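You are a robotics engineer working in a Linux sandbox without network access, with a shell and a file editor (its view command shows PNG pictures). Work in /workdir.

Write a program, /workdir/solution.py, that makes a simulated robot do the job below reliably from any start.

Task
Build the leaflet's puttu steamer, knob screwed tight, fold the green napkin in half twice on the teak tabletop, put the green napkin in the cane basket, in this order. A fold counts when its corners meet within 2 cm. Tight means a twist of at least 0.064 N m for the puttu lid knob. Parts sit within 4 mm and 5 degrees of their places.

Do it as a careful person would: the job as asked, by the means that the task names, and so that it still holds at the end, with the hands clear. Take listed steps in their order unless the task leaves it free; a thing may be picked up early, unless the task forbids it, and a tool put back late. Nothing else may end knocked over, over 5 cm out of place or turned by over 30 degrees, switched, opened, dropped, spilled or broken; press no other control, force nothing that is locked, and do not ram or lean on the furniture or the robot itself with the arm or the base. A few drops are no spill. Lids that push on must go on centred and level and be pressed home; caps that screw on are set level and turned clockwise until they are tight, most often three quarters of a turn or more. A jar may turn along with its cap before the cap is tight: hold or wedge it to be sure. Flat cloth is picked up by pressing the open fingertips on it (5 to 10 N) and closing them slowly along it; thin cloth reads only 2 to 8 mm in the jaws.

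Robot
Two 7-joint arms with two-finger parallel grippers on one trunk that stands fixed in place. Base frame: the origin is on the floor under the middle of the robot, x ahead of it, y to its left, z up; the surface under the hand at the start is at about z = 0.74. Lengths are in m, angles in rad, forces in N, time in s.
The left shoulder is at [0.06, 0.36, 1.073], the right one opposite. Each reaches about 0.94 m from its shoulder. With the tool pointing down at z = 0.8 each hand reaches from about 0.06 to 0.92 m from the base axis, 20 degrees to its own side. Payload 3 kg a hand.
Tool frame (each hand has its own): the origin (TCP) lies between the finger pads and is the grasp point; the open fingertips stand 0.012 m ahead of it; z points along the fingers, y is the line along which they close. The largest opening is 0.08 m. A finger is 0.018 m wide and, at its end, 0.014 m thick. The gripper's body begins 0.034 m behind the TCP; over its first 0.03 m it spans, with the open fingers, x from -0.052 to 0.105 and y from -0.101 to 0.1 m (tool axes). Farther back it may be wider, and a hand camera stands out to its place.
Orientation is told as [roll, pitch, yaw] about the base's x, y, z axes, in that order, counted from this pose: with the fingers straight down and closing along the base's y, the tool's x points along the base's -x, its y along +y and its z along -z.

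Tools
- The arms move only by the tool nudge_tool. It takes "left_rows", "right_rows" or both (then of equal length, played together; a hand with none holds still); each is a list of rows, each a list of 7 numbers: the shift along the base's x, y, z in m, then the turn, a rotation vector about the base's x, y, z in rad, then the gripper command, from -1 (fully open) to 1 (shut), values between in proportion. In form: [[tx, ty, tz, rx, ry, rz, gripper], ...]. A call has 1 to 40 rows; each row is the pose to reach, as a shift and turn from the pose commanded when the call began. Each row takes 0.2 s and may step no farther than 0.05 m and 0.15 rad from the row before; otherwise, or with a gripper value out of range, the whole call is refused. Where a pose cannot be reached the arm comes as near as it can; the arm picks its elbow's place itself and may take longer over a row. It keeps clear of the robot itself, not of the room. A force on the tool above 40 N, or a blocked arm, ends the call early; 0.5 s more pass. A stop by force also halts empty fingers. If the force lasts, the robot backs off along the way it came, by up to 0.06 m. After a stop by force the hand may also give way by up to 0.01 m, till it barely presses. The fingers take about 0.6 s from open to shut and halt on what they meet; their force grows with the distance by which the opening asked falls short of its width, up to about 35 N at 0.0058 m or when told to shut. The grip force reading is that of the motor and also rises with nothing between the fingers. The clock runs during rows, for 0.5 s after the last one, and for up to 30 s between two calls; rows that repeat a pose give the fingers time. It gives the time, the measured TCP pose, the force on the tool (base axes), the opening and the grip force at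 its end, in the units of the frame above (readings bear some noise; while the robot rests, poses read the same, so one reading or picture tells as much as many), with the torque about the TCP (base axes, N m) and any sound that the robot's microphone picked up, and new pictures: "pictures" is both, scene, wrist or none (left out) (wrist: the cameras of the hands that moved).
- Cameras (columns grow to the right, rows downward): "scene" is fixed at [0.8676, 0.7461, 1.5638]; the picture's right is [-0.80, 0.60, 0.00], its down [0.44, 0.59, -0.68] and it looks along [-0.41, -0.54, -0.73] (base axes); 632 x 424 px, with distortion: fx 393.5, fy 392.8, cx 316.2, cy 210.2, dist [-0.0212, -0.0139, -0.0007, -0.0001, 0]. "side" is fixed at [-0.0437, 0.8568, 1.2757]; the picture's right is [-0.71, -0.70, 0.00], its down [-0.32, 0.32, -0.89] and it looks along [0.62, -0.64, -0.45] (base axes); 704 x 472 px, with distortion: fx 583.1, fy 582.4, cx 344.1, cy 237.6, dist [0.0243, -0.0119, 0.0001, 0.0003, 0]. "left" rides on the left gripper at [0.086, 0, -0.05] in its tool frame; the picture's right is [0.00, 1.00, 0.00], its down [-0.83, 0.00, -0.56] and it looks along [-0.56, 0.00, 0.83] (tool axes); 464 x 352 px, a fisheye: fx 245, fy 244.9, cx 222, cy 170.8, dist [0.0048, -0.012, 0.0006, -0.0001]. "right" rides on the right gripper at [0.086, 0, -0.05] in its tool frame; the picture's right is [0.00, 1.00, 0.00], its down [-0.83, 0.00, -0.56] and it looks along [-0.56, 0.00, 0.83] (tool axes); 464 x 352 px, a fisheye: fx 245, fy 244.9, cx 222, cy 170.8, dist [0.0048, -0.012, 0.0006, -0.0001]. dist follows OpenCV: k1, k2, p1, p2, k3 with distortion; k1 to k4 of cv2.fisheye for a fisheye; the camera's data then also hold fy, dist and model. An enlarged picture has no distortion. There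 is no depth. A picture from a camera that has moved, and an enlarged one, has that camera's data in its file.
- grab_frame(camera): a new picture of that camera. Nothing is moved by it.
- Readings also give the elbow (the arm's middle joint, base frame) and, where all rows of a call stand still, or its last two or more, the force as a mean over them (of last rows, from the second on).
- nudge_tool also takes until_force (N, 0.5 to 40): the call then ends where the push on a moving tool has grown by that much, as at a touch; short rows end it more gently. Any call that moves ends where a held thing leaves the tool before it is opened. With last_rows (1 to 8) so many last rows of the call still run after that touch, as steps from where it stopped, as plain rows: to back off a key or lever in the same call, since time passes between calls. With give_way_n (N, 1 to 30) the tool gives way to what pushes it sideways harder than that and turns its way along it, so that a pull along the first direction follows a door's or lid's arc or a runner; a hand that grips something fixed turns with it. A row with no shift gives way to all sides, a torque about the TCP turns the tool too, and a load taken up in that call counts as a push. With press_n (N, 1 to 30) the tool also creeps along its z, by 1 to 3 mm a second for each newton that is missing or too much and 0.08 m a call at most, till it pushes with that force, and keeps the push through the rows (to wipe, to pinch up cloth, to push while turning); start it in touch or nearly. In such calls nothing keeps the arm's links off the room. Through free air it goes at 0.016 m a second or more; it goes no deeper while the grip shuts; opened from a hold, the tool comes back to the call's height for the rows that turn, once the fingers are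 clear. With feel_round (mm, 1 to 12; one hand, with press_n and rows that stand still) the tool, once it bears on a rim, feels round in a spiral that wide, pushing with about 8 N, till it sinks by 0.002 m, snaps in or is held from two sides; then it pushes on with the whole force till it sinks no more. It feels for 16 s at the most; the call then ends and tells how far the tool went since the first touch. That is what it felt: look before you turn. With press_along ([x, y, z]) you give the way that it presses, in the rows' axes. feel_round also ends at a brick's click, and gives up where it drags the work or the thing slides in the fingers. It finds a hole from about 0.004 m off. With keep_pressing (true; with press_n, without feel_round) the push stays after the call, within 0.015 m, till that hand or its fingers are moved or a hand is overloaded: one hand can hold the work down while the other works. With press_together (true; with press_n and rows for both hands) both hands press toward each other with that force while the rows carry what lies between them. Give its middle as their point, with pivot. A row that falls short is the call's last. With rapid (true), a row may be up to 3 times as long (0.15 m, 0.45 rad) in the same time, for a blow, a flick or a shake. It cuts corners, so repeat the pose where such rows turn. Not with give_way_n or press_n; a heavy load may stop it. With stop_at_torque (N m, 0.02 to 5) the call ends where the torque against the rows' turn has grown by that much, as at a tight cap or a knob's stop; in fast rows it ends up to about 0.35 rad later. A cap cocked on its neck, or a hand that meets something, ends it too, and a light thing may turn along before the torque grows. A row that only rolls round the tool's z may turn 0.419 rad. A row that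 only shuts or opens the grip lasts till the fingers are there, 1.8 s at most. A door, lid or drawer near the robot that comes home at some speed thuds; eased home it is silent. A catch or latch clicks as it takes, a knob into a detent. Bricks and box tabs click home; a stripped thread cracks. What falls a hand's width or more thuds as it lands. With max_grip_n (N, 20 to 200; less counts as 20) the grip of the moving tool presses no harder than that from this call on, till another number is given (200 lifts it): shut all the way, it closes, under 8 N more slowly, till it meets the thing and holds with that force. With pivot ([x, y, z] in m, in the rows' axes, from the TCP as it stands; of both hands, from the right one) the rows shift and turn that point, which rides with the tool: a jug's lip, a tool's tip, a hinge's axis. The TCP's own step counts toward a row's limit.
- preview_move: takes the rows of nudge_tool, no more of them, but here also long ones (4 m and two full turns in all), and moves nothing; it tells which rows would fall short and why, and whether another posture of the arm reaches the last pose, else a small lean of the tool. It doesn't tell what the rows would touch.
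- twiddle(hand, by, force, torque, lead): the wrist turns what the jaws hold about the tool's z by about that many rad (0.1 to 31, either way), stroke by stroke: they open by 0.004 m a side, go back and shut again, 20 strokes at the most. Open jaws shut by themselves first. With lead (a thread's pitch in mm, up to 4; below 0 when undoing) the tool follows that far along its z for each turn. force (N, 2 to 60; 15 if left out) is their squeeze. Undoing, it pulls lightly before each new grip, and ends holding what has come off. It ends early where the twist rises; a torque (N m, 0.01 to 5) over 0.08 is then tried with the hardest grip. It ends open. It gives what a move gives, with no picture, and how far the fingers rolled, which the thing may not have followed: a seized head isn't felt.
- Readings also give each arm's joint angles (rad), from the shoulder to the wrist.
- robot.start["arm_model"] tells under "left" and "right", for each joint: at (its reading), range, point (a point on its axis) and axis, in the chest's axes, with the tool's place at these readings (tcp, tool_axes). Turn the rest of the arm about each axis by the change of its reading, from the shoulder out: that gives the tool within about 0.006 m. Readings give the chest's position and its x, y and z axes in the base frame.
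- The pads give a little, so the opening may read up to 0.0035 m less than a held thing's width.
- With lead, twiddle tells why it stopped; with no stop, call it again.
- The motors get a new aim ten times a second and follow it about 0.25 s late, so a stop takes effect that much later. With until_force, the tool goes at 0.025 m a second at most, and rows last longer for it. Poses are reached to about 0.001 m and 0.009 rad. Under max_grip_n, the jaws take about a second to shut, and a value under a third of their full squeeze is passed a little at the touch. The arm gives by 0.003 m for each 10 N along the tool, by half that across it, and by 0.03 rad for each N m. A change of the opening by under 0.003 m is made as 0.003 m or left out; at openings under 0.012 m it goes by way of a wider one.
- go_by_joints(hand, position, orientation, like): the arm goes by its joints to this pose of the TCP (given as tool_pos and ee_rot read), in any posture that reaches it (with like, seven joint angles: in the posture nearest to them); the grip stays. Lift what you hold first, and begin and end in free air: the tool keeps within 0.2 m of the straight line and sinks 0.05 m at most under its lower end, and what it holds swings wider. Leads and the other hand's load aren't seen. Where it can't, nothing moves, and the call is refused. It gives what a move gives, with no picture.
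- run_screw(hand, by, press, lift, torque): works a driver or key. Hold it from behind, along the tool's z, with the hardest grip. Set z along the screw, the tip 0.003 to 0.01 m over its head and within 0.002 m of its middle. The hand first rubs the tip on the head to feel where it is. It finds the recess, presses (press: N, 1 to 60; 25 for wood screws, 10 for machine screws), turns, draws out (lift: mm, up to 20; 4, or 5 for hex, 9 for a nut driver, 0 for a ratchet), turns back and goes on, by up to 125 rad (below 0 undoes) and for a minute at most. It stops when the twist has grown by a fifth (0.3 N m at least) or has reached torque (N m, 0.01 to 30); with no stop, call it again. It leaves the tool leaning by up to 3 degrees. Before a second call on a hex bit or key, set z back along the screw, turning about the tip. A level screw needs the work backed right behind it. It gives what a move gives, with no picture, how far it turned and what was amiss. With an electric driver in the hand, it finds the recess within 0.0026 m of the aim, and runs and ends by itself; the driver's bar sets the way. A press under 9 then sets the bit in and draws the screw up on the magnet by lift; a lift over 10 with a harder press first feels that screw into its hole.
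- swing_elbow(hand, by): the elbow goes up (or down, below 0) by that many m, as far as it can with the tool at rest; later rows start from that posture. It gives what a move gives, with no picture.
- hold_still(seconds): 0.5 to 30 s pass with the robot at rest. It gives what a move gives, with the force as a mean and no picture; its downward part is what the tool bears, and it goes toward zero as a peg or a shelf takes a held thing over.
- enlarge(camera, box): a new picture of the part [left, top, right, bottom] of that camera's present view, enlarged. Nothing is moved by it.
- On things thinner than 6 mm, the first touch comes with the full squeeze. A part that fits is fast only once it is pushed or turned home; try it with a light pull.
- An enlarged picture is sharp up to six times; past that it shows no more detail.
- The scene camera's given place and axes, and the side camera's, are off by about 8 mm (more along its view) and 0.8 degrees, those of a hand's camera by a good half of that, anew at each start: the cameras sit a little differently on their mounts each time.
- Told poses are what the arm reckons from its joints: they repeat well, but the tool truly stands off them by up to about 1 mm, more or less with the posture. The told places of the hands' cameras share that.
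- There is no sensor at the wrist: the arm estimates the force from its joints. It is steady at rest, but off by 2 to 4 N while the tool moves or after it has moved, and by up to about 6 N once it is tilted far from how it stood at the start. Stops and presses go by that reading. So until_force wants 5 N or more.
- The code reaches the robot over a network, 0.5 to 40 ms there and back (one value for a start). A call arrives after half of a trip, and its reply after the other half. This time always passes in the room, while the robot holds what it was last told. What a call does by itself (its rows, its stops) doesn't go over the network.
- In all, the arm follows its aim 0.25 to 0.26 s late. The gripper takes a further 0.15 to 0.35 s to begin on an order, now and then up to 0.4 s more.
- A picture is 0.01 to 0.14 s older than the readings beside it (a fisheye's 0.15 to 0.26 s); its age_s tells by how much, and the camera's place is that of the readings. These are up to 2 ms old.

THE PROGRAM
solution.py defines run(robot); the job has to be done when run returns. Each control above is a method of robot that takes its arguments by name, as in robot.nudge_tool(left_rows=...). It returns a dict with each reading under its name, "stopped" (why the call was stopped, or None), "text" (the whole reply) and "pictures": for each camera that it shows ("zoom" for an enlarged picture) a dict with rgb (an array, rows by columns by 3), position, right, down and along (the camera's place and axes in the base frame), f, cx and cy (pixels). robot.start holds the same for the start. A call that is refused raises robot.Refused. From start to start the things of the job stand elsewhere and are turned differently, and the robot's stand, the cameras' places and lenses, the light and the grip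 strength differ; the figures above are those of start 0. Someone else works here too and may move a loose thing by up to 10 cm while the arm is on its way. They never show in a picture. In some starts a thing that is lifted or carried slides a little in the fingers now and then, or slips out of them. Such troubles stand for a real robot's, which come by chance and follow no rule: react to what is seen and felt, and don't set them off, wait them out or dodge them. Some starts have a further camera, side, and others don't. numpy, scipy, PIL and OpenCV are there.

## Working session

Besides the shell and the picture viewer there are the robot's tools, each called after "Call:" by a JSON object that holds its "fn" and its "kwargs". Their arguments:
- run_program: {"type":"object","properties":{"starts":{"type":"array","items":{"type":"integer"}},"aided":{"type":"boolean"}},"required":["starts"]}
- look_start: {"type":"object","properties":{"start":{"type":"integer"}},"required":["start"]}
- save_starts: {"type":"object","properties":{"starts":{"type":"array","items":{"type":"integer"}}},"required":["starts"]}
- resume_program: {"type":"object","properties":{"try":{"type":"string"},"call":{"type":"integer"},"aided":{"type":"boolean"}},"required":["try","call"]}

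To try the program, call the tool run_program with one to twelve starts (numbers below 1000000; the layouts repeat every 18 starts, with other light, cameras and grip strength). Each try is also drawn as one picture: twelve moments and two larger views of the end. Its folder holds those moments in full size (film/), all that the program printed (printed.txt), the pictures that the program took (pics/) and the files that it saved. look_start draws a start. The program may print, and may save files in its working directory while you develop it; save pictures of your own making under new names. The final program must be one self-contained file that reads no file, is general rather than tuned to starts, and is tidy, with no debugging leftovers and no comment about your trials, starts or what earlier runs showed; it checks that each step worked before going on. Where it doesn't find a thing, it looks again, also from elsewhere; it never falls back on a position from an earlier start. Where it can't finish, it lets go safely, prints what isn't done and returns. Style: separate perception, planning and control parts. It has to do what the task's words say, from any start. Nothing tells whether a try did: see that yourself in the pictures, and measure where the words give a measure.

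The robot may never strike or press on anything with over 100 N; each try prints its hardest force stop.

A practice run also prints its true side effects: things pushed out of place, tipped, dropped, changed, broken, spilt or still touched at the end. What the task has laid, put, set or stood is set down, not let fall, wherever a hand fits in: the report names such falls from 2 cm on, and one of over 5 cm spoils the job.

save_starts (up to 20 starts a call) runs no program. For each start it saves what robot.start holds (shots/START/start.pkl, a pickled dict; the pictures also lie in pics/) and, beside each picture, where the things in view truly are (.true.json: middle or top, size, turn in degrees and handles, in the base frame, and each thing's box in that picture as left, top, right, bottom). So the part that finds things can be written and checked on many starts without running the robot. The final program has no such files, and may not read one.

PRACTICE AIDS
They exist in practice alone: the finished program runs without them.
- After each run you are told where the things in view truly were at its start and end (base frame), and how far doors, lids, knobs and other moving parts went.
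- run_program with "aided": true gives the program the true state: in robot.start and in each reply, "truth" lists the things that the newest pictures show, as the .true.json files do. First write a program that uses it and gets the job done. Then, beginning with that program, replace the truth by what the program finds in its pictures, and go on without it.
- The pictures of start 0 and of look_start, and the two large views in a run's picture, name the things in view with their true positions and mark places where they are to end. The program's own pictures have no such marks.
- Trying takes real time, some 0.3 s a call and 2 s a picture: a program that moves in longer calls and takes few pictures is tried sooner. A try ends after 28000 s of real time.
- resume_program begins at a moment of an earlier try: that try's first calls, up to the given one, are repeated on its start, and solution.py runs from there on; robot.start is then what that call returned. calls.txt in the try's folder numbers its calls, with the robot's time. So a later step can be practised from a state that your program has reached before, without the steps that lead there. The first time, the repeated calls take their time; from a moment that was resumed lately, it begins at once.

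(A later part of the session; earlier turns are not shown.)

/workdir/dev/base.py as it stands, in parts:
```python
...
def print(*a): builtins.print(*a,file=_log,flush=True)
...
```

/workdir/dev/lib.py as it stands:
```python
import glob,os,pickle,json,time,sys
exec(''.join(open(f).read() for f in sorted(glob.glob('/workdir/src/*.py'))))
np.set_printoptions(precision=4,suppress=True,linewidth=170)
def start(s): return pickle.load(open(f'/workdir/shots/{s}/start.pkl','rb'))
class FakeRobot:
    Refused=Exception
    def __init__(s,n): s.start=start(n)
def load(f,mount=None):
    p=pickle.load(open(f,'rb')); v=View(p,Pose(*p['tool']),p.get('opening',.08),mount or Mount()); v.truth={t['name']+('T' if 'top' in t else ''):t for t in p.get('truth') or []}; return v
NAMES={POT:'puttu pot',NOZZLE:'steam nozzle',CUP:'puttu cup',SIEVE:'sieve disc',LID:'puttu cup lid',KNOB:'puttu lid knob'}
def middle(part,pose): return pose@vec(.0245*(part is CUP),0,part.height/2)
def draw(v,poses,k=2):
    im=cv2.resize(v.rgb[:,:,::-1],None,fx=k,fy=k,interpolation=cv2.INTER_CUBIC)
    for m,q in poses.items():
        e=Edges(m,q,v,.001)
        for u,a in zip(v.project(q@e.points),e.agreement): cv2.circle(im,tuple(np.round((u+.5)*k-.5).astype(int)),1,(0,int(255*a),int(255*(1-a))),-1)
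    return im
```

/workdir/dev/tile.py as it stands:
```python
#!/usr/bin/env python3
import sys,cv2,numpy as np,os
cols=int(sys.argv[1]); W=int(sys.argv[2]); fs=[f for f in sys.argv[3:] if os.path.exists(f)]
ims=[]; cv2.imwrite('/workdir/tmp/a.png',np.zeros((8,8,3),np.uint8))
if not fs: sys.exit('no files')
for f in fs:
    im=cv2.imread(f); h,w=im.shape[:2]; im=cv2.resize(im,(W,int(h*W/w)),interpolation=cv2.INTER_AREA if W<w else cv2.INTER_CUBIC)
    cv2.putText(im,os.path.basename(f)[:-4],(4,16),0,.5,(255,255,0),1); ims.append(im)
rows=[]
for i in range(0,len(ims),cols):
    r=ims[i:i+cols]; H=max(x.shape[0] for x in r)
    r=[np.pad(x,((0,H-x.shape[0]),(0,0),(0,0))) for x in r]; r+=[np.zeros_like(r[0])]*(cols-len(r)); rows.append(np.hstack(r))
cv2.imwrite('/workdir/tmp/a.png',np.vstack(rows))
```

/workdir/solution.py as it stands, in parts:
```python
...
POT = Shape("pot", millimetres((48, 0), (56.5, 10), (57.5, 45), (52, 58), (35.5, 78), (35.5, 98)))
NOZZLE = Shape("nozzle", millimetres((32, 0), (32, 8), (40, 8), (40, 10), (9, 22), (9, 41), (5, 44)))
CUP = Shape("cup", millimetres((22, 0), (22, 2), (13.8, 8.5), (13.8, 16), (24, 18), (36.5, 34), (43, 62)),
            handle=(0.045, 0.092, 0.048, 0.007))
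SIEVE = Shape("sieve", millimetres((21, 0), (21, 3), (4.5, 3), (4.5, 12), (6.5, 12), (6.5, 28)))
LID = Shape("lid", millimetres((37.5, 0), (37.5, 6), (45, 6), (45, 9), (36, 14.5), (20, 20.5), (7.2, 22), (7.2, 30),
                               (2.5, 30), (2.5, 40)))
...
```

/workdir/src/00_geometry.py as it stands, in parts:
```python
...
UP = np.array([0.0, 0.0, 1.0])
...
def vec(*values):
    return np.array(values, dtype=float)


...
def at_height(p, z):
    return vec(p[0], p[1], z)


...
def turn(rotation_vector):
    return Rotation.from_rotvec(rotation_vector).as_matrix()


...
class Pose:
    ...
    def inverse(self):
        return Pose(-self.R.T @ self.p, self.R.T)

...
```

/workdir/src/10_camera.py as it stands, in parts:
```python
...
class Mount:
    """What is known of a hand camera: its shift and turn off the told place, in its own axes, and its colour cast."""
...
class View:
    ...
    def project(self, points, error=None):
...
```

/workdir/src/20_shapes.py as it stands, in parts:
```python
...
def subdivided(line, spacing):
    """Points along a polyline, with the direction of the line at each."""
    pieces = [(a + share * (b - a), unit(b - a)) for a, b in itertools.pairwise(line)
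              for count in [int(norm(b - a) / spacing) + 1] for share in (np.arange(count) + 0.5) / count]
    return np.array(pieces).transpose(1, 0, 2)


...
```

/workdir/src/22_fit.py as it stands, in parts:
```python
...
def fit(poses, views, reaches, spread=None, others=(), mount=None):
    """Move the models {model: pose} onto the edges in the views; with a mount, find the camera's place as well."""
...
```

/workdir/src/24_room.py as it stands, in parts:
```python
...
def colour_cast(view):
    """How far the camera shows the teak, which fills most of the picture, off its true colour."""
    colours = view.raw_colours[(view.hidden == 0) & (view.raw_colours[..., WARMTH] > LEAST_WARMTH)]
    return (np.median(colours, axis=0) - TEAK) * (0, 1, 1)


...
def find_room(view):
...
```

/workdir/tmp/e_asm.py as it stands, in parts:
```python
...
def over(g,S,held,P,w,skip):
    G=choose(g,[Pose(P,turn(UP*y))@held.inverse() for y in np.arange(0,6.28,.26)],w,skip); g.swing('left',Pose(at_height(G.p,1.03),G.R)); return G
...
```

View /workdir/tmp/a.png

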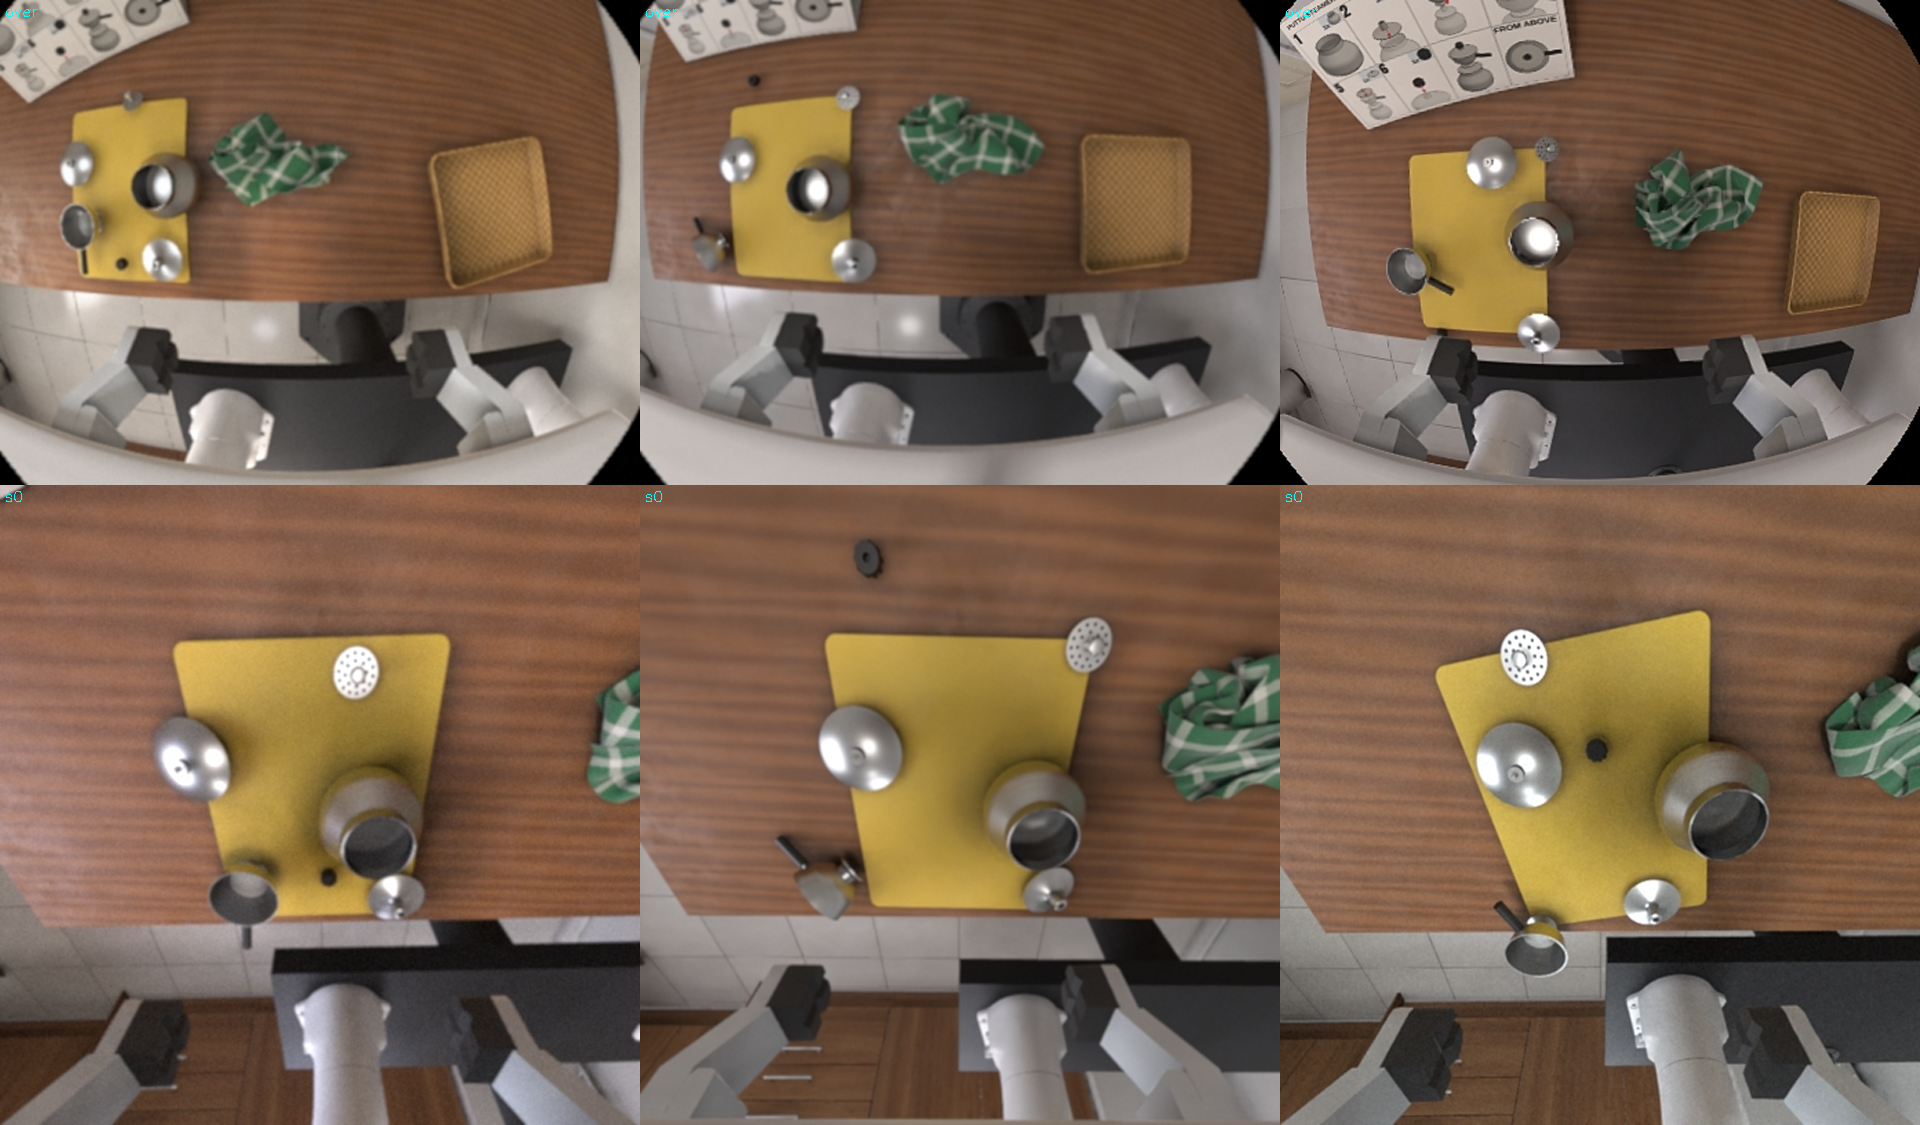

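```bash
cd /workdir; ls runs/022_start{0,3,4,6,9} | grep -E "^a[0-9].png|runs"; python3 dev/tile.py 6 330 runs/022_start16/a?.png runs/022_start0/a?.png runs/022_start3/a?.png runs/022_start4/a?.png runs/022_start6/a?.png runs/022_start9/a?.png; sed -n '/^def cd(tag)/,$p' runs/022_start16/solution.py | head -5; tail -62 runs/022_start16/solution.py
```

```text
runs/022_start0:
a0.png
runs/022_start3:
a0.png
runs/022_start4:
a0.png
a1.png
a2.png
a3.png
runs/022_start6:
a0.png
runs/022_start9:
a0.png
a1.png
a2.png
    for m in marks: cv2.drawMarker(im,I(m),(255,255,0),0,18,2)
    return im
def look_nap(g,name,C):
    C=at_height(C,.742)
    if g.pose('right').p[1]>-.3: g.swing('right',PARK['right'])
    g.swing('left',fit_best(g,'left',[viewpoint(C,.52,y,1.45) for y in np.arange(-3.6,1.3,.3)]))
    v=vsnap(g,name,'left',C,.33); N=Napkin(Plan([v],C-.33,C+.33,.742)); cv2.imwrite(name+'.png',draw_nap(N)); nap(g,name); log('  area %.2f whole %s call %d'%(N.area/.1296,N.whole,g.ncall)); return N
def grip_at(p,closing,flip=0): return Pose(at_height(p,.753),pointing_down(heading(closing)-np.pi/2+flip*np.pi))
def release(g,hands):
    g.jaws({h:.05 for h in hands},1.4,press_n=4); g.glide({h:[g.pose(h).raised(.05),g.pose(h).raised(.16)] for h in hands},speed=.12)
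def push_board(g):
    D=TRUTH['yellow prep board']; c=np.array(D['centre']); P=vec(c[0]+.0,c[1]-.15,.7545); R=pointing_down(-np.pi/2); L='left'
    pot=tpose(POT).p; P[0]=pot[0]-.085 if pot[0]-.085>c[0]-.06 else pot[0]+.085
    R=pointing_down(-np.pi/2+np.pi*0,(0,.75)) 
    g.swing(L,Pose(P+vec(0,-.03,.18),R)); g.jaws({L:0},.2); g.move(L,Pose(P+vec(0,-.0,.002),R)); g.move(L,Pose(P+vec(0,.17,.002),R),speed=.1); g.move(L,Pose(P+vec(0,.1,.2),R)); g.jaws({L:.05},.2)
def hang_lay(g,tip,X,Y0,sense,tag):
    L='left'; P=tip.p+.02*tip.inward
    c=[grip_at(P,tip.inward,f) for f in (0,1)]; G=fit_best(g,L,c)
    hover2(g,{L:G}); pinch2(g,{L:G})
    if g.width(L)<.0008: g.jaws({L:.05}); g.move(L,g.pose(L).raised(.15)); return
    # sense +1: the cloth side of the pad leads
    yaw0=heading(-G.R[:,0]); d=wrap(np.pi/2*sense-heading(tip.inward)); az=g.arms[L].azimuth(vec(X,Y0+.25,0))
    y1=min([yaw0+d+k*2*np.pi for k in (-1,0,1)],key=lambda y:abs(y-az+.78)); y0=min([yaw0+k*2*np.pi for k in (-1,0,1)],key=lambda y:abs(y-g.arms[L].azimuth(P)+.78))
    if abs(y1-az+.78)>2.3: y1=np.clip(y1,az-.78-2.3,az-.78+2.3)
    a=at_height(P,1.0); b=vec(X,Y0,1.27)
    g.move(L,*[Pose(a+(b-a)*t,pointing_down(y0+(y1-y0)*t)) for t in (0,.25,.5,.75,1)],speed=.22,spin=.7); R=pointing_down(y1); g.wait(1)
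    zoom_at(g,tag+'h','scene',[X,Y0,1.],.3); nap(g,'hang')
    g.move(L,*[Pose(vec(X,Y0+y,z),R) for y,z in [(.0,1.235),(.08,1.2),(.3,.98),(.5,.79),(.54,.765)]],speed=.18); g.jaws({L:.05}); g.move(L,g.pose(L).raised(.15))
def two_lay(g,a,b,inward,X0,Y,tag):
    if a[1]<b[1]: a,b=b,a
    along=unit(a-b); n=np.cross(UP,along); n*=np.sign(n@inward)
    a,b=a-.012*along+.012*n,b+.012*along+.012*n
    ang=heading(a-b)-np.pi/2; mid=at_height((a+b)/2,.76); s=norm(a-b)
    P=pair(mid,s,ang); hover2(g,P); pinch2(g,P)
    if min(g.width(h) for h in HANDS)<.0008: log('missed'); release(g,HANDS); return
    s=min(s-.015,.3); M=vec(X0+.1,Y,1.17)
    pairpath(g,[(mid+UP*.15,s,ang),(mid+UP*.3,s,ang)]+[((mid+UP*.3)*(1-t)+t*M,s,ang*(1-t)) for t in (.25,.5,.75,1)])
    s=taut(g,M,.42)-.012
    zoom_at(g,tag+'h','scene',M-UP*.2,.3); nap(g,'hang')
    pairpath(g,[(vec(X0+x,Y,z),s) for x,z in [(0,1.15),(.0,1.09),(.07,1.06),(.22,.91),(.34,.79),(.38,.757)]],speed=.15)
    release(g,HANDS)
@guarded
def run(g):
    X0=TRUTH['teak tabletopT']['top'][0]-.39; B=TRUTH['cane basketT']; a=np.radians(B['yaw']); Y0=B['top'][1]+.125*(abs(np.cos(a))+abs(np.sin(a))); Y=Y0+.21
    N=look_nap(g,'a0',TRUTH['green napkin']['centre'])
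    push_board(g)
    tip=max(N.tips,key=lambda t:t.likeness+8*norm(t.p-N.middle)); X=X0+.2
    hang_lay(g,tip,X,Y0+.02,1,'a0'); N=look_nap(g,'a1',[X,Y0+.27])
    tip=min(N.tips,key=lambda t:t.p[1]-.02*t.likeness)
    hang_lay(g,tip,X,Y0+.02,-1,'a1'); N=look_nap(g,'a2',[X,Y0+.27])
    A=min(N.tips,key=lambda t:t.p[1]-.02*t.likeness)
    for it in range(3):
        good=[t for t in N.tips if t.likeness>.7]
        prs=[(s.likeness+t.likeness+norm(s.p-t.p),s,t) for s,t in itertools.combinations(good,2) if .27<norm(s.p-t.p)<.37]
        if prs: _,A,T=max(prs,key=lambda x:x[0]); P=T.p; log('pair')
        else:
            if it: A=max(N.tips,key=lambda t:t.likeness)
            d=norm(N.outline-A.p); ax=unit(N.middle-A.p); lat=np.abs(np.cross(ax,N.outline-A.p)[:,2])
            P=N.outline[np.argmax(np.where((d>.2)&(d<.365),lat+.2*d,-1))]; log('side')
        cv2.imwrite('a%d.png'%(it+2),draw_nap(N,[A.p,P]))
        two_lay(g,A.p,P,N.middle-(A.p+P)/2,X0,Y,'a%d'%(it+2)); N=look_nap(g,'a%d'%(it+3),[X0+.21,Y])
        if N.area>.96*.1296: break
```

View /workdir/tmp/a.png

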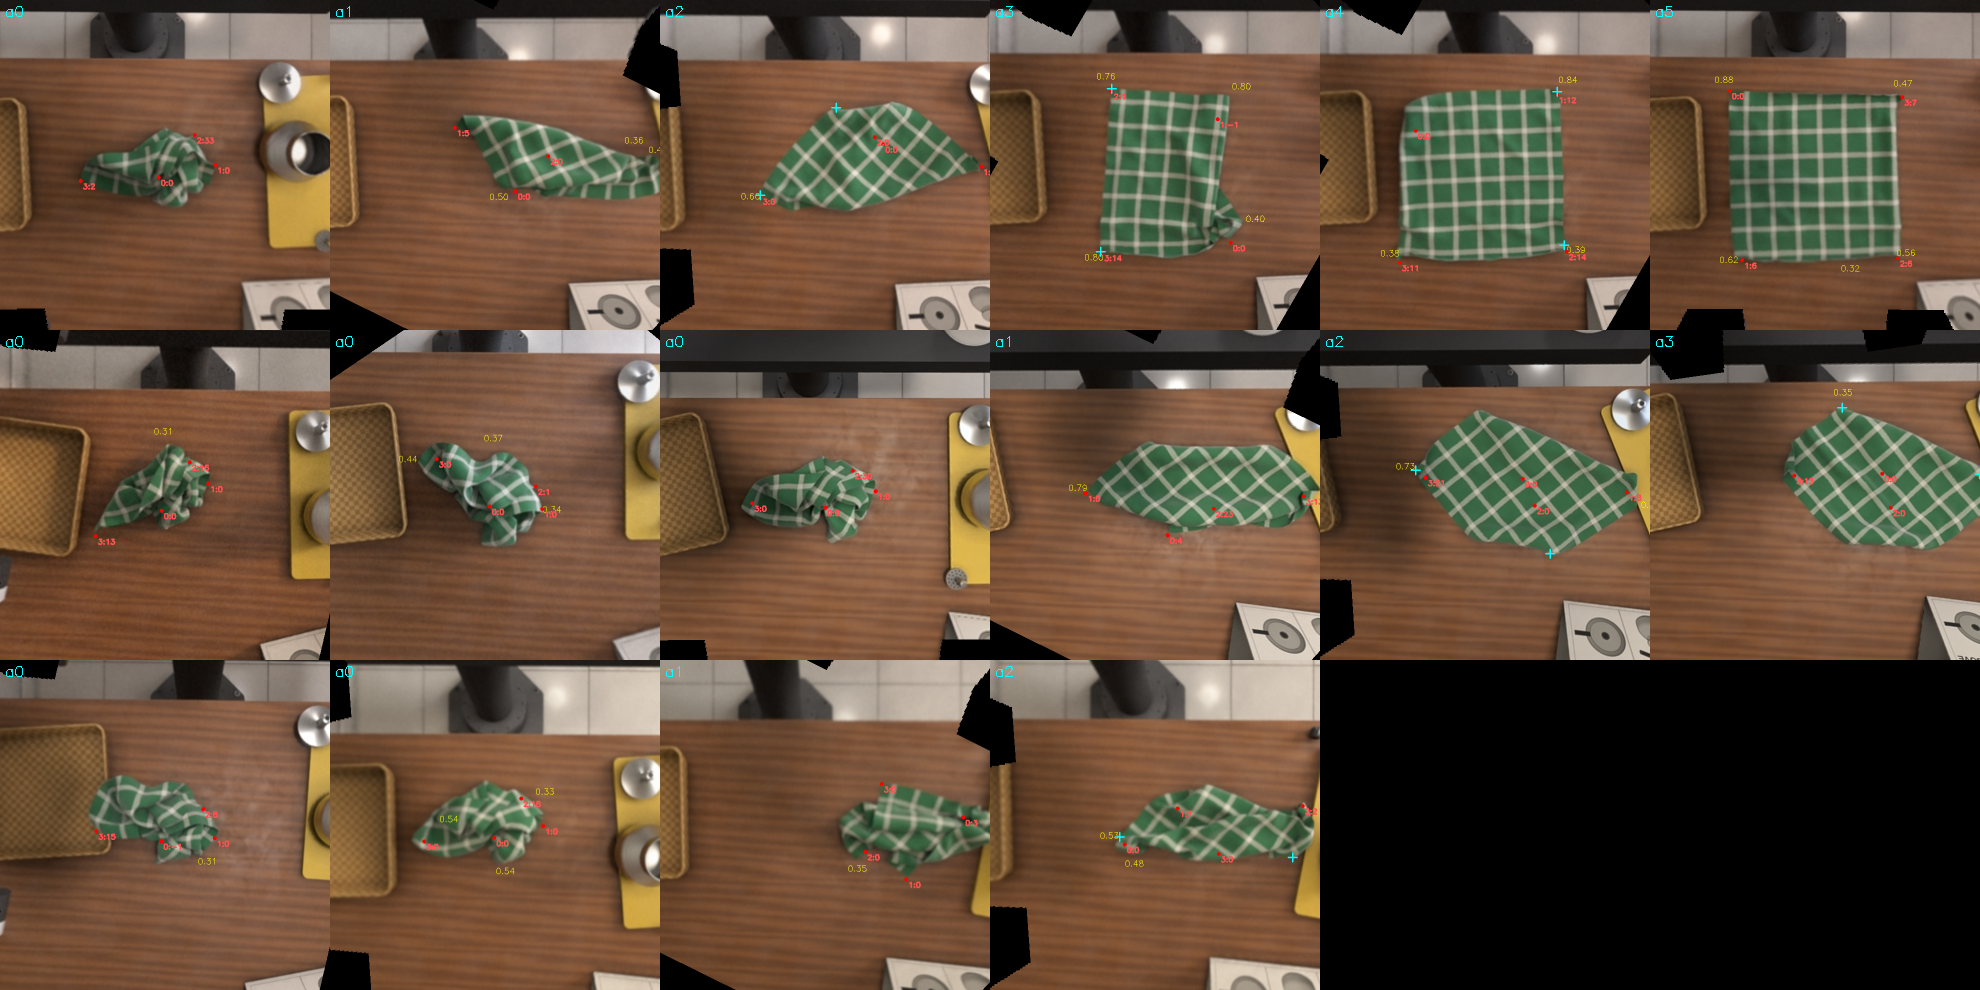

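```bash
cd /workdir; grep -E "dist|pinch|^hang|^laid|^b[0-9]|rect" runs/025_start16/log.txt | cut -c1-220; python3 dev/t_lay.py | head -20; python3 dev/tile.py 5 390 runs/025_start16/b{0h,0l,1,1h,1l,2,2h,2l,3}.png
```

```text
pinch left #7 t 231.3 real 24 p [0.5467 0.2276 0.754 ] rot [0.007, -0.002, -1.595] F [-1.5  0.2  6.7] T [0.02, 0.01, -0.01] w 0.0025 gf 33.9 q [ 0.222  0.522  0.033  2.337 -0.058  0.276 -1.288]
pinch right #7 t 231.3 real 24 p [ 0.5378 -0.0726  0.7539] rot [-0.007, -0.003, 1.544] F [-1.7  1.9  7. ] T [-0.3, -0.01, -0.1] w 0.0021 gf 23.8 q [ 0.497  0.607  0.038  2.15  -0.058  0.377 -0.962]
hang [[0.518, -0.1, 0.776], [0.545, -0.073, 0.781], [0.556, 0.243, 0.792], [0.535, 0.247, 0.78]] 0.09 top 0.951
hang dist {'01': 39, '02': 345, '03': 347, '12': 316, '13': 320, '23': 25}
laid [[0.299, 0.096, 0.741], [0.336, 0.086, 0.741], [0.633, 0.171, 0.741], [0.632, 0.2, 0.75]] 0.48 top 0.761
laid dist {'01': 38, '02': 342, '03': 349, '12': 309, '13': 317, '23': 30}
b1 [[0.299, 0.097, 0.741], [0.336, 0.086, 0.741], [0.633, 0.171, 0.741], [0.632, 0.201, 0.749]] 0.49 top 0.757
fold1 dist {'01': 39, '02': 342, '03': 349, '12': 309, '13': 318, '23': 31}
rect (489.05560302734375, 71.32762908935547) 354.0860900878906 182.68551635742188 [0.9407 0.3393 0.    ]
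pinch left #28 t 274.6 real 150 p [0.482  0.1209 0.7544] rot [0.005, 0.0, -1.224] F [-0.7 -1.3  6.9] T [0.01, 0.07, -0.04] w 0.0025 gf 34.1 q [ 0.283  0.503  0.176  2.391 -0.342  0.265 -0.456]
pinch right #28 t 274.6 real 150 p [ 0.5275 -0.0027  0.7541] rot [-0.003, -0.004, 1.916] F [-1.8  0.1  6.5] T [0.17, -0.09, -0.03] w 0.0089 gf 9.7 q [ 0.604  0.663  0.044  2.033 -0.056  0.443 -1.229]
hang [[0.421, 0.128, 0.786], [0.467, 0.142, 0.807], [0.488, 0.128, 0.777], [0.488, 0.159, 0.793]] 0.09 top 0.955
hang dist {'01': 52, '02': 68, '03': 74, '12': 39, '13': 30, '23': 35}
laid [[0.402, 0.187, 0.741], [0.432, 0.168, 0.741], [0.415, 0.154, 0.748], [0.449, 0.186, 0.741]] 0.24 top 0.767
laid dist {'01': 36, '02': 36, '03': 47, '12': 23, '13': 25, '23': 47}
b2 [[0.403, 0.188, 0.741], [0.433, 0.167, 0.741], [0.417, 0.155, 0.747], [0.451, 0.187, 0.741]] 0.25 top 0.765
fold2 dist {'01': 37, '02': 36, '03': 48, '12': 21, '13': 27, '23': 47}
pinch left #50 t 321.2 real 292 p [0.5637 0.1715 0.7543] rot [-0.002, -0.002, -1.565] F [-0.4 -0.5  6.3] T [0.01, 0.16, 0.03] w 0.0029 gf 25.0 q [ 0.056  0.599  0.257  2.203 -0.384  0.382 -0.937]
pinch right #50 t 321.2 real 292 p [0.5642 0.0265 0.7555] rot [-0.002, -0.009, 1.567] F [0.3 1.6 7.2] T [0.13, 0.05, -0.1] w 0.0089 gf 10.3 q [ 0.618  0.754  0.035  1.843 -0.035  0.541 -0.895]
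hang [[0.542, 0.2, 0.802], [0.556, 0.179, 0.823], [0.556, 0.169, 0.79], [0.569, 0.191, 0.815]] 0.07 top 0.965
hang dist {'01': 33, '02': 36, '03': 31, '12': 34, '13': 19, '23': 36}
laid [[0.437, -0.174, 0.752], [0.461, -0.199, 0.753], [0.444, -0.217, 0.751], [0.465, -0.186, 0.753]] 0.23 top 0.78
laid dist {'01': 35, '02': 44, '03': 30, '12': 25, '13': 14, '23': 37}
b3 [[0.435, -0.176, 0.746], [0.458, -0.2, 0.749], [0.442, -0.219, 0.747], [0.463, -0.188, 0.75]] 0.25 top 0.774
basket dist {'01': 33, '02': 44, '03': 31, '12': 25, '13': 13, '23': 38}
 0 X0 0.295 tab y 0.00 | basket dx 0.190 y -0.307 yaw   -7 | board dx 0.202 y 0.361 yaw    2 | leafle dx 0.550 y 0.402 yaw   15
 1 X0 0.345 tab y 0.20 | basket dx 0.166 y -0.165 yaw   13 | board dx 0.199 y 0.537 yaw   -1 | -
 2 X0 0.345 tab y 0.05 | basket dx 0.206 y -0.253 yaw  -11 | board dx 0.199 y 0.392 yaw   -3 | -
 3 X0 0.295 tab y 0.05 | basket dx 0.235 y -0.283 yaw    7 | board dx 0.186 y 0.402 yaw    1 | -
 4 X0 0.245 tab y 0.10 | basket dx 0.172 y -0.270 yaw   13 | board dx 0.190 y 0.437 yaw    1 | leafle dx 0.540 y 0.503 yaw   -7
 5 X0 0.395 tab y 0.15 | basket dx 0.256 y -0.132 yaw  -17 | board dx 0.185 y 0.518 yaw    1 | -
 6 X0 0.295 tab y 0.00 | basket dx 0.187 y -0.298 yaw    4 | board dx 0.189 y 0.350 yaw   -4 | -
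 7 X0 0.345 tab y 0.20 | basket dx 0.177 y -0.086 yaw   10 | board dx 0.191 y 0.563 yaw    2 | -
 8 X0 0.345 tab y 0.15 | basket dx 0.174 y -0.169 yaw    4 | - | -
 9 X0 0.345 tab y 0.10 | basket dx 0.187 y -0.240 yaw    2 | board dx 0.201 y 0.455 yaw    4 | -
10 X0 0.295 tab y 0.20 | basket dx 0.149 y -0.136 yaw   -8 | board dx 0.200 y 0.568 yaw    1 | -
11 X0 0.345 tab y 0.15 | basket dx 0.208 y -0.131 yaw    1 | board dx 0.193 y 0.482 yaw   -2 | -
12 X0 0.245 tab y 0.05 | basket dx 0.186 y -0.327 yaw    0 | board dx 0.200 y 0.402 yaw    0 | leafle dx 0.560 y 0.445 yaw    9
13 X0 0.295 tab y 0.10 | basket dx 0.174 y -0.217 yaw  -13 | board dx 0.201 y 0.441 yaw    2 | -
14 X0 0.345 tab y 0.20 | basket dx 0.246 y -0.153 yaw    1 | board dx 0.192 y 0.563 yaw   -2 | -
15 X0 0.245 tab y 0.15 | basket dx 0.196 y -0.157 yaw   32 | board dx 0.200 y 0.507 yaw   10 | -
16 X0 0.295 tab y 0.10 | basket dx 0.207 y -0.266 yaw    3 | board dx 0.194 y 0.456 yaw    3 | leafle dx 0.527 y 0.495 yaw    3
17 X0 0.245 tab y 0.15 | basket dx 0.170 y -0.217 yaw    1 | board dx 0.200 y 0.502 yaw    0 | leafle dx 0.512 y 0.585 yaw    3
{'name': 'puttu steamer leaflet', 'centre': [0.757, 0.585, 0.873], 'size': [0.42, 0.193, 0.265], 'yaw': -87.0, 'tilt': 0, 'foot_top_z': [0.74, 1.005], 'box': [166, 190, 383, 346]} {'name': 'yellow prep board', 'centre': [0.489, 0.456, 0.745], 'size': [0.26, 0.34, 0.01], 'yaw': -87.0, 'tilt': 0, 'foot_top_z': [0.74, 0.75], 'box': [109, -35, 320, 162]}
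blocked (0.483, 0.075, 0.95) 0.32 1.57 [0.0639] (np.int64(6), np.int64(1)) [array([0.3053]), array([0.4199])]
```

View /workdir/tmp/a.png

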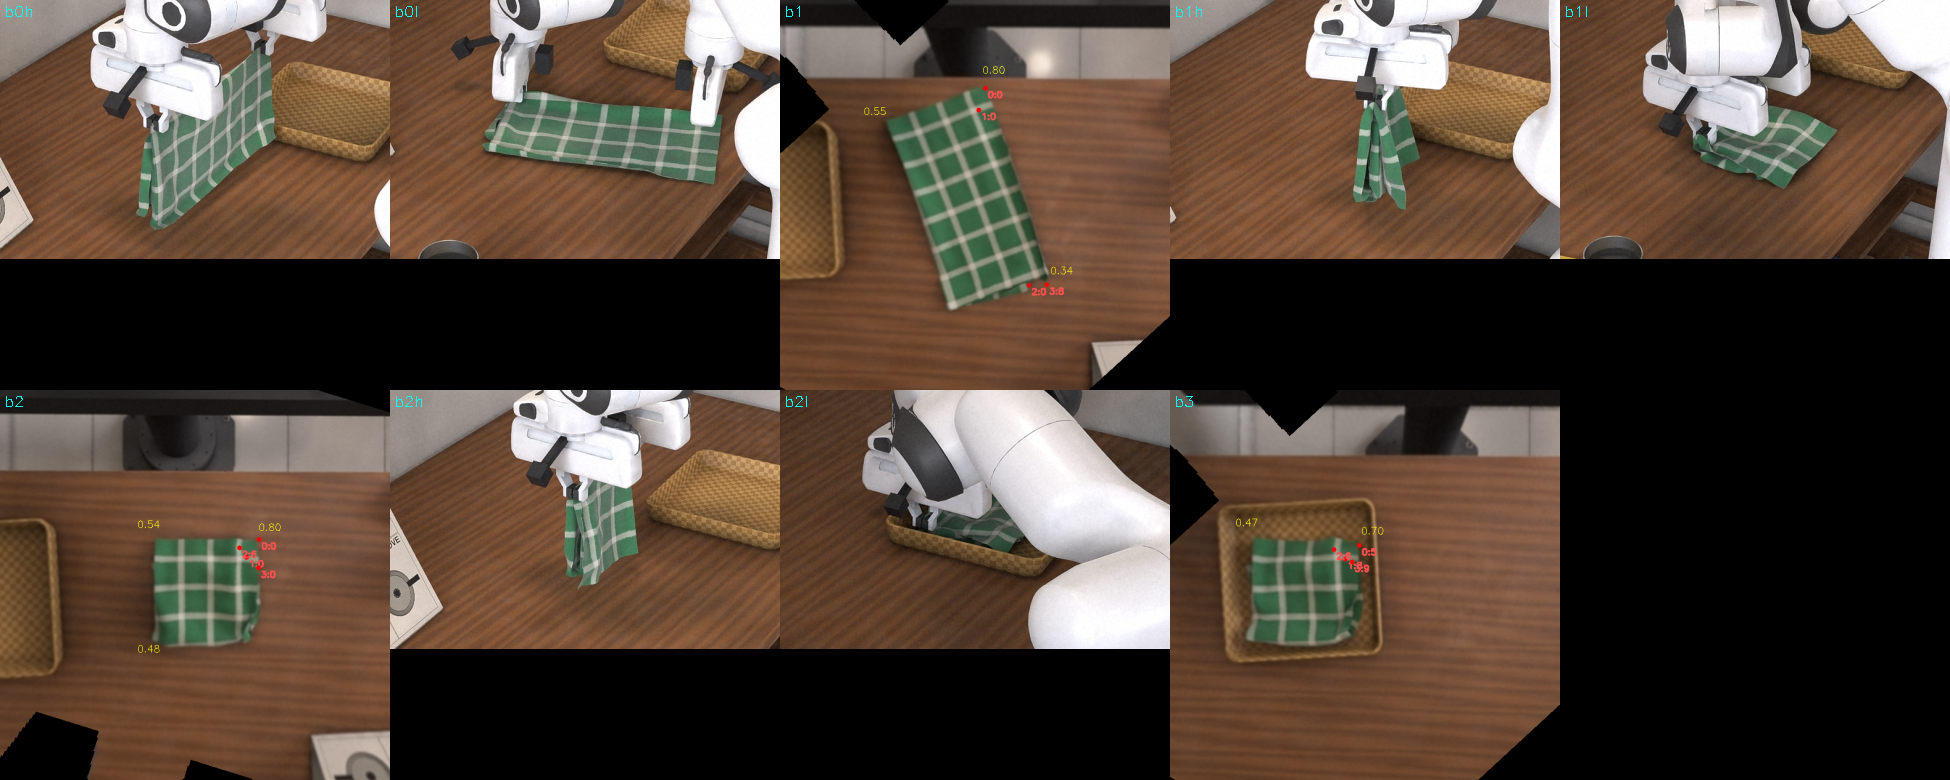

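View /workdir/start0/pics/000_scene.png

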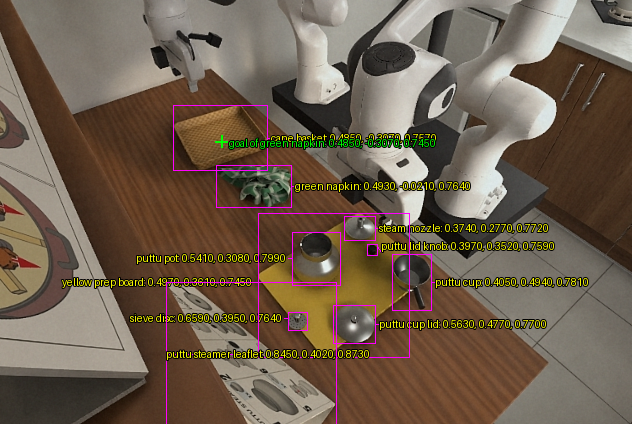

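```bash
cd /workdir; cat > dev/t_cal.py <<'E'
exec(open('/workdir/dev/lib.py').read())
def tpose(T,S):
    t=T[NAMES[S]]; R=turn(UP*np.radians(t['yaw'])); return Pose(np.array(t['centre'])-R@[.0245 if S is CUP else 0,0,S.height/2],R)
MOUNT_SPREAD[:]=[.004,.004,.008,.008,.008,.008]
for d in sorted(glob.glob('runs/027_*')):
    M=Mount(); o=load(d+'/over.pkl',M); V=[load(d+'/s%d.pkl'%i,M) for i in range(3)]; T=V[-1].truth; M.cast=colour_cast(o)
    R=find_room(o); R.board=fit({BOARD:R.board},[o]+V,(.012,.008,.005,.003,.002,.0015),mount=M)[BOARD]; e1=M.error.copy()
    B=T['yellow prep board']; Q={BOARD:Pose(at_height(B['centre'],TABLE),turn(UP*np.radians(B['yaw']+90)))}
    Q.update({S:tpose(T,S) for S in (POT,LID,NOZZLE,SIEVE) if T[NAMES[S]]['tilt']==0})
    fit(Q,[o]+V,(.004,.003,.002,.0015,.001),spread=vec(3e-4,3e-4,3e-4,1e-4,1e-4,.003),mount=M)
    # finger blobs
    im=V[0].rgb.astype(float); g=cv2.GaussianBlur(im.mean(2),(0,0),1)
    print(d[-2:],'board only',np.round(e1*1000,1),'truth',np.round(M.error*1000,1),'told',np.round(V[0].tool.inverse()@V[0].told.p,4),V[0].focal,V[0].centre)
E
python3 dev/t_cal.py
```

```text
19 board only [ 3.9  1.3 -2.9 -1.7  6.2  1.8] truth [ 3.6  1.4 -3.7 -2.3  5.3  4.7] told [ 0.0858 -0.0019 -0.0511] [238.4 238.4] [235.1 288.4]
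20 board only [ 5.   1.  12.9 -4.3  5.3  0.2] truth [ 6.6  1.4 13.3 -4.1  2.1  1.2] told [ 0.0865 -0.0015 -0.0509] [239.6 239.6] [231.8 288.2]
21 board only [ 2.7 -1.3  4.7  0.4  4.5  0.1] truth [ 2.3 -2.1 -0.7 -3.9  4.   7.2] told [ 0.0876 -0.0003 -0.0509] [238.4 238.4] [232.9 287.4]
22 board only [-0.7 -3.4  4.6  2.6  5.  -7.5] truth [  1.9  -2.4   4.1   3.    0.4 -10.7] told [ 0.0864  0.0013 -0.0512] [238.4 238.4] [232.9 287.4]
23 board only [  1.5  -1.1  10.3  -5.3  -1.5 -12.7] truth [-0.  -0.8  6.6 -6.6  0.8 -7.8] told [ 0.0848 -0.0008 -0.0506] [239.6 239.6] [231.8 288.2]
26 board only [  4.4   2.7  -7.8 -12.1   4.2 -15. ] truth [  3.3   4.3 -12.1 -10.6   5.1  -7. ] told [ 0.0853  0.0015 -0.0513] [239.6 239.6] [231.8 287.5]
28 board only [-0.4  0.1  5.9 -3.8  1.3 -6.3] truth [-1.4  1.2  4.2 -6.2  2.5 -0.8] told [ 0.0864 -0.0012 -0.0508] [238.4 238.4] [232.9 288.1]
30 board only [ 0.1 -2.3 -4.7  0.8 -2.2 -7.6] truth [-0.6 -2.5 -5.9 -0.8 -1.6 -3.8] told [ 0.0875  0.0009 -0.0512] [238.4 238.4] [232.9 288.1]
31 board only [-2.2  2.  -2.4 -6.   7.7 -1.2] truth [-2.3  1.9 -3.4 -7.4  7.5  2.1] told [ 0.0862  0.0014 -0.051 ] [239.5 239.5] [234.  288.4]
32 board only [ 3.2 -0.6  7.6  3.2 -3.2  1.5] truth [ 5.1  0.8  7.8  5.8 -7.6 -4.3] told [ 0.0874 -0.     -0.051 ] [239.5 239.5] [234.  287.7]
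33 board only [ 3.  -3.4  8.   1.   6.1 -1.2] truth [ 3.2 -2.   6.7  1.   4.5 -1.8] told [ 0.0866  0.0019 -0.051 ] [239.5 239.5] [234.  288.4]
35 board only [ -1.5  -1.6  10.1   1.   11.3 -16.5] truth [ -0.1  -3.4  10.7  -4.3   7.6 -12.3] told [ 0.0875 -0.0011 -0.0512] [238.4 238.4] [232.9 287.4]
```

```bash
cd /workdir; sed -i 's/^MOUNT_SPREAD = .*/MOUNT_SPREAD = vec(0.003, 0.003, 0.007, 0.006, 0.006, 0.008)/' src/22_fit.py; cat > dev/t_leaf.py <<'E'
exec(open('/workdir/dev/lib.py').read())
ims=[]
for d in sorted(glob.glob('runs/027_*')):
    M=Mount(); o=load(d+'/over.pkl',M); V=[load(d+'/s%d.pkl'%i,M) for i in range(3)]; T={**o.truth,**V[-1].truth,**V[1].truth}; M.cast=colour_cast(o)
    R=find_room(o); R.board=fit({BOARD:R.board},[o]+V,(.012,.008,.005,.003,.002,.0015),mount=M)[BOARD]; R=find_room(o)
    L=T.get('puttu steamer leaflet'); im=o.rgb[:200,:300,::-1].copy(); im=cv2.resize(im,None,fx=1.6,fy=1.6)
    C=vec((0,-.21,0),(0,.21,0),(.0965,.21,.265),(.0965,-.21,.265),(0,-.21,0))
    def dr(P,col):
        for u in o.project(P@subdivided(C,.01)[0]): cv2.circle(im,tuple(np.round((u+.5)*1.6).astype(int)),1,col,-1)
    dr(R.leaflet,(0,0,255))
    if L:
        Rz=turn(UP*np.radians(L['yaw']+90)); P=Pose(at_height(L['centre'],.74)-Rz@[.0965,0,0],Rz); dr(P,(0,255,0)); print(d[-2:],P.inverse()@R.leaflet.p,L['size'],'foot',P.p[0]-R.front,'right end',(P@vec(0,-.21,0))-R.board.p)
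    ims.append(im)
cv2.imwrite('tmp/a.png',np.vstack([np.hstack(ims[i:i+4]) for i in (0,4,8)]))
E
python3 dev/t_leaf.py
```

```text
19 [-0.001  0.06   0.   ] [0.42, 0.193, 0.265] foot 0.48036646241436637 right end [ 0.3259 -0.1262 -0.    ]
20 [-0.0022  0.0189  0.    ] [0.42, 0.193, 0.265] foot 0.4896880751325693 right end [ 0.2516 -0.1566 -0.    ]
21 [0.0034 0.0011 0.    ] [0.42, 0.193, 0.265] foot 0.5002382463419521 right end [ 0.3687 -0.1477 -0.    ]
22 [-0.0001  0.0116  0.    ] [0.42, 0.193, 0.265] foot 0.4472192963666125 right end [ 0.2273 -0.1289 -0.    ]
23 [-0.0027  0.0366  0.    ] [0.42, 0.193, 0.265] foot 0.41686721163414653 right end [ 0.2083 -0.1277 -0.    ]
26 [-0.003   0.0165  0.    ] [0.42, 0.193, 0.265] foot 0.4995587851926574 right end [ 0.298  -0.1311 -0.    ]
28 [-0.0025  0.0184  0.    ] [0.42, 0.193, 0.265] foot 0.4917881577631049 right end [ 0.2328 -0.1607 -0.    ]
30 [0.     0.0216 0.    ] [0.42, 0.193, 0.265] foot 0.46768807513256927 right end [ 0.2966 -0.1787 -0.    ]
31 [-0.0022  0.0302  0.    ] [0.42, 0.193, 0.265] foot 0.4662382463419521 right end [ 0.2036 -0.1371 -0.    ]
32 [-0.0031  0.0507  0.    ] [0.42, 0.193, 0.265] foot 0.5116322498961836 right end [ 0.3033 -0.1598 -0.    ]
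33 [-0.0003  0.0236  0.    ] [0.42, 0.193, 0.265] foot 0.4986322498961836 right end [ 0.2812 -0.1346 -0.    ]
35 [-0.0001  0.0187  0.    ] [0.42, 0.193, 0.265] foot 0.42063224989618364 right end [ 0.2251 -0.1356 -0.    ]
```

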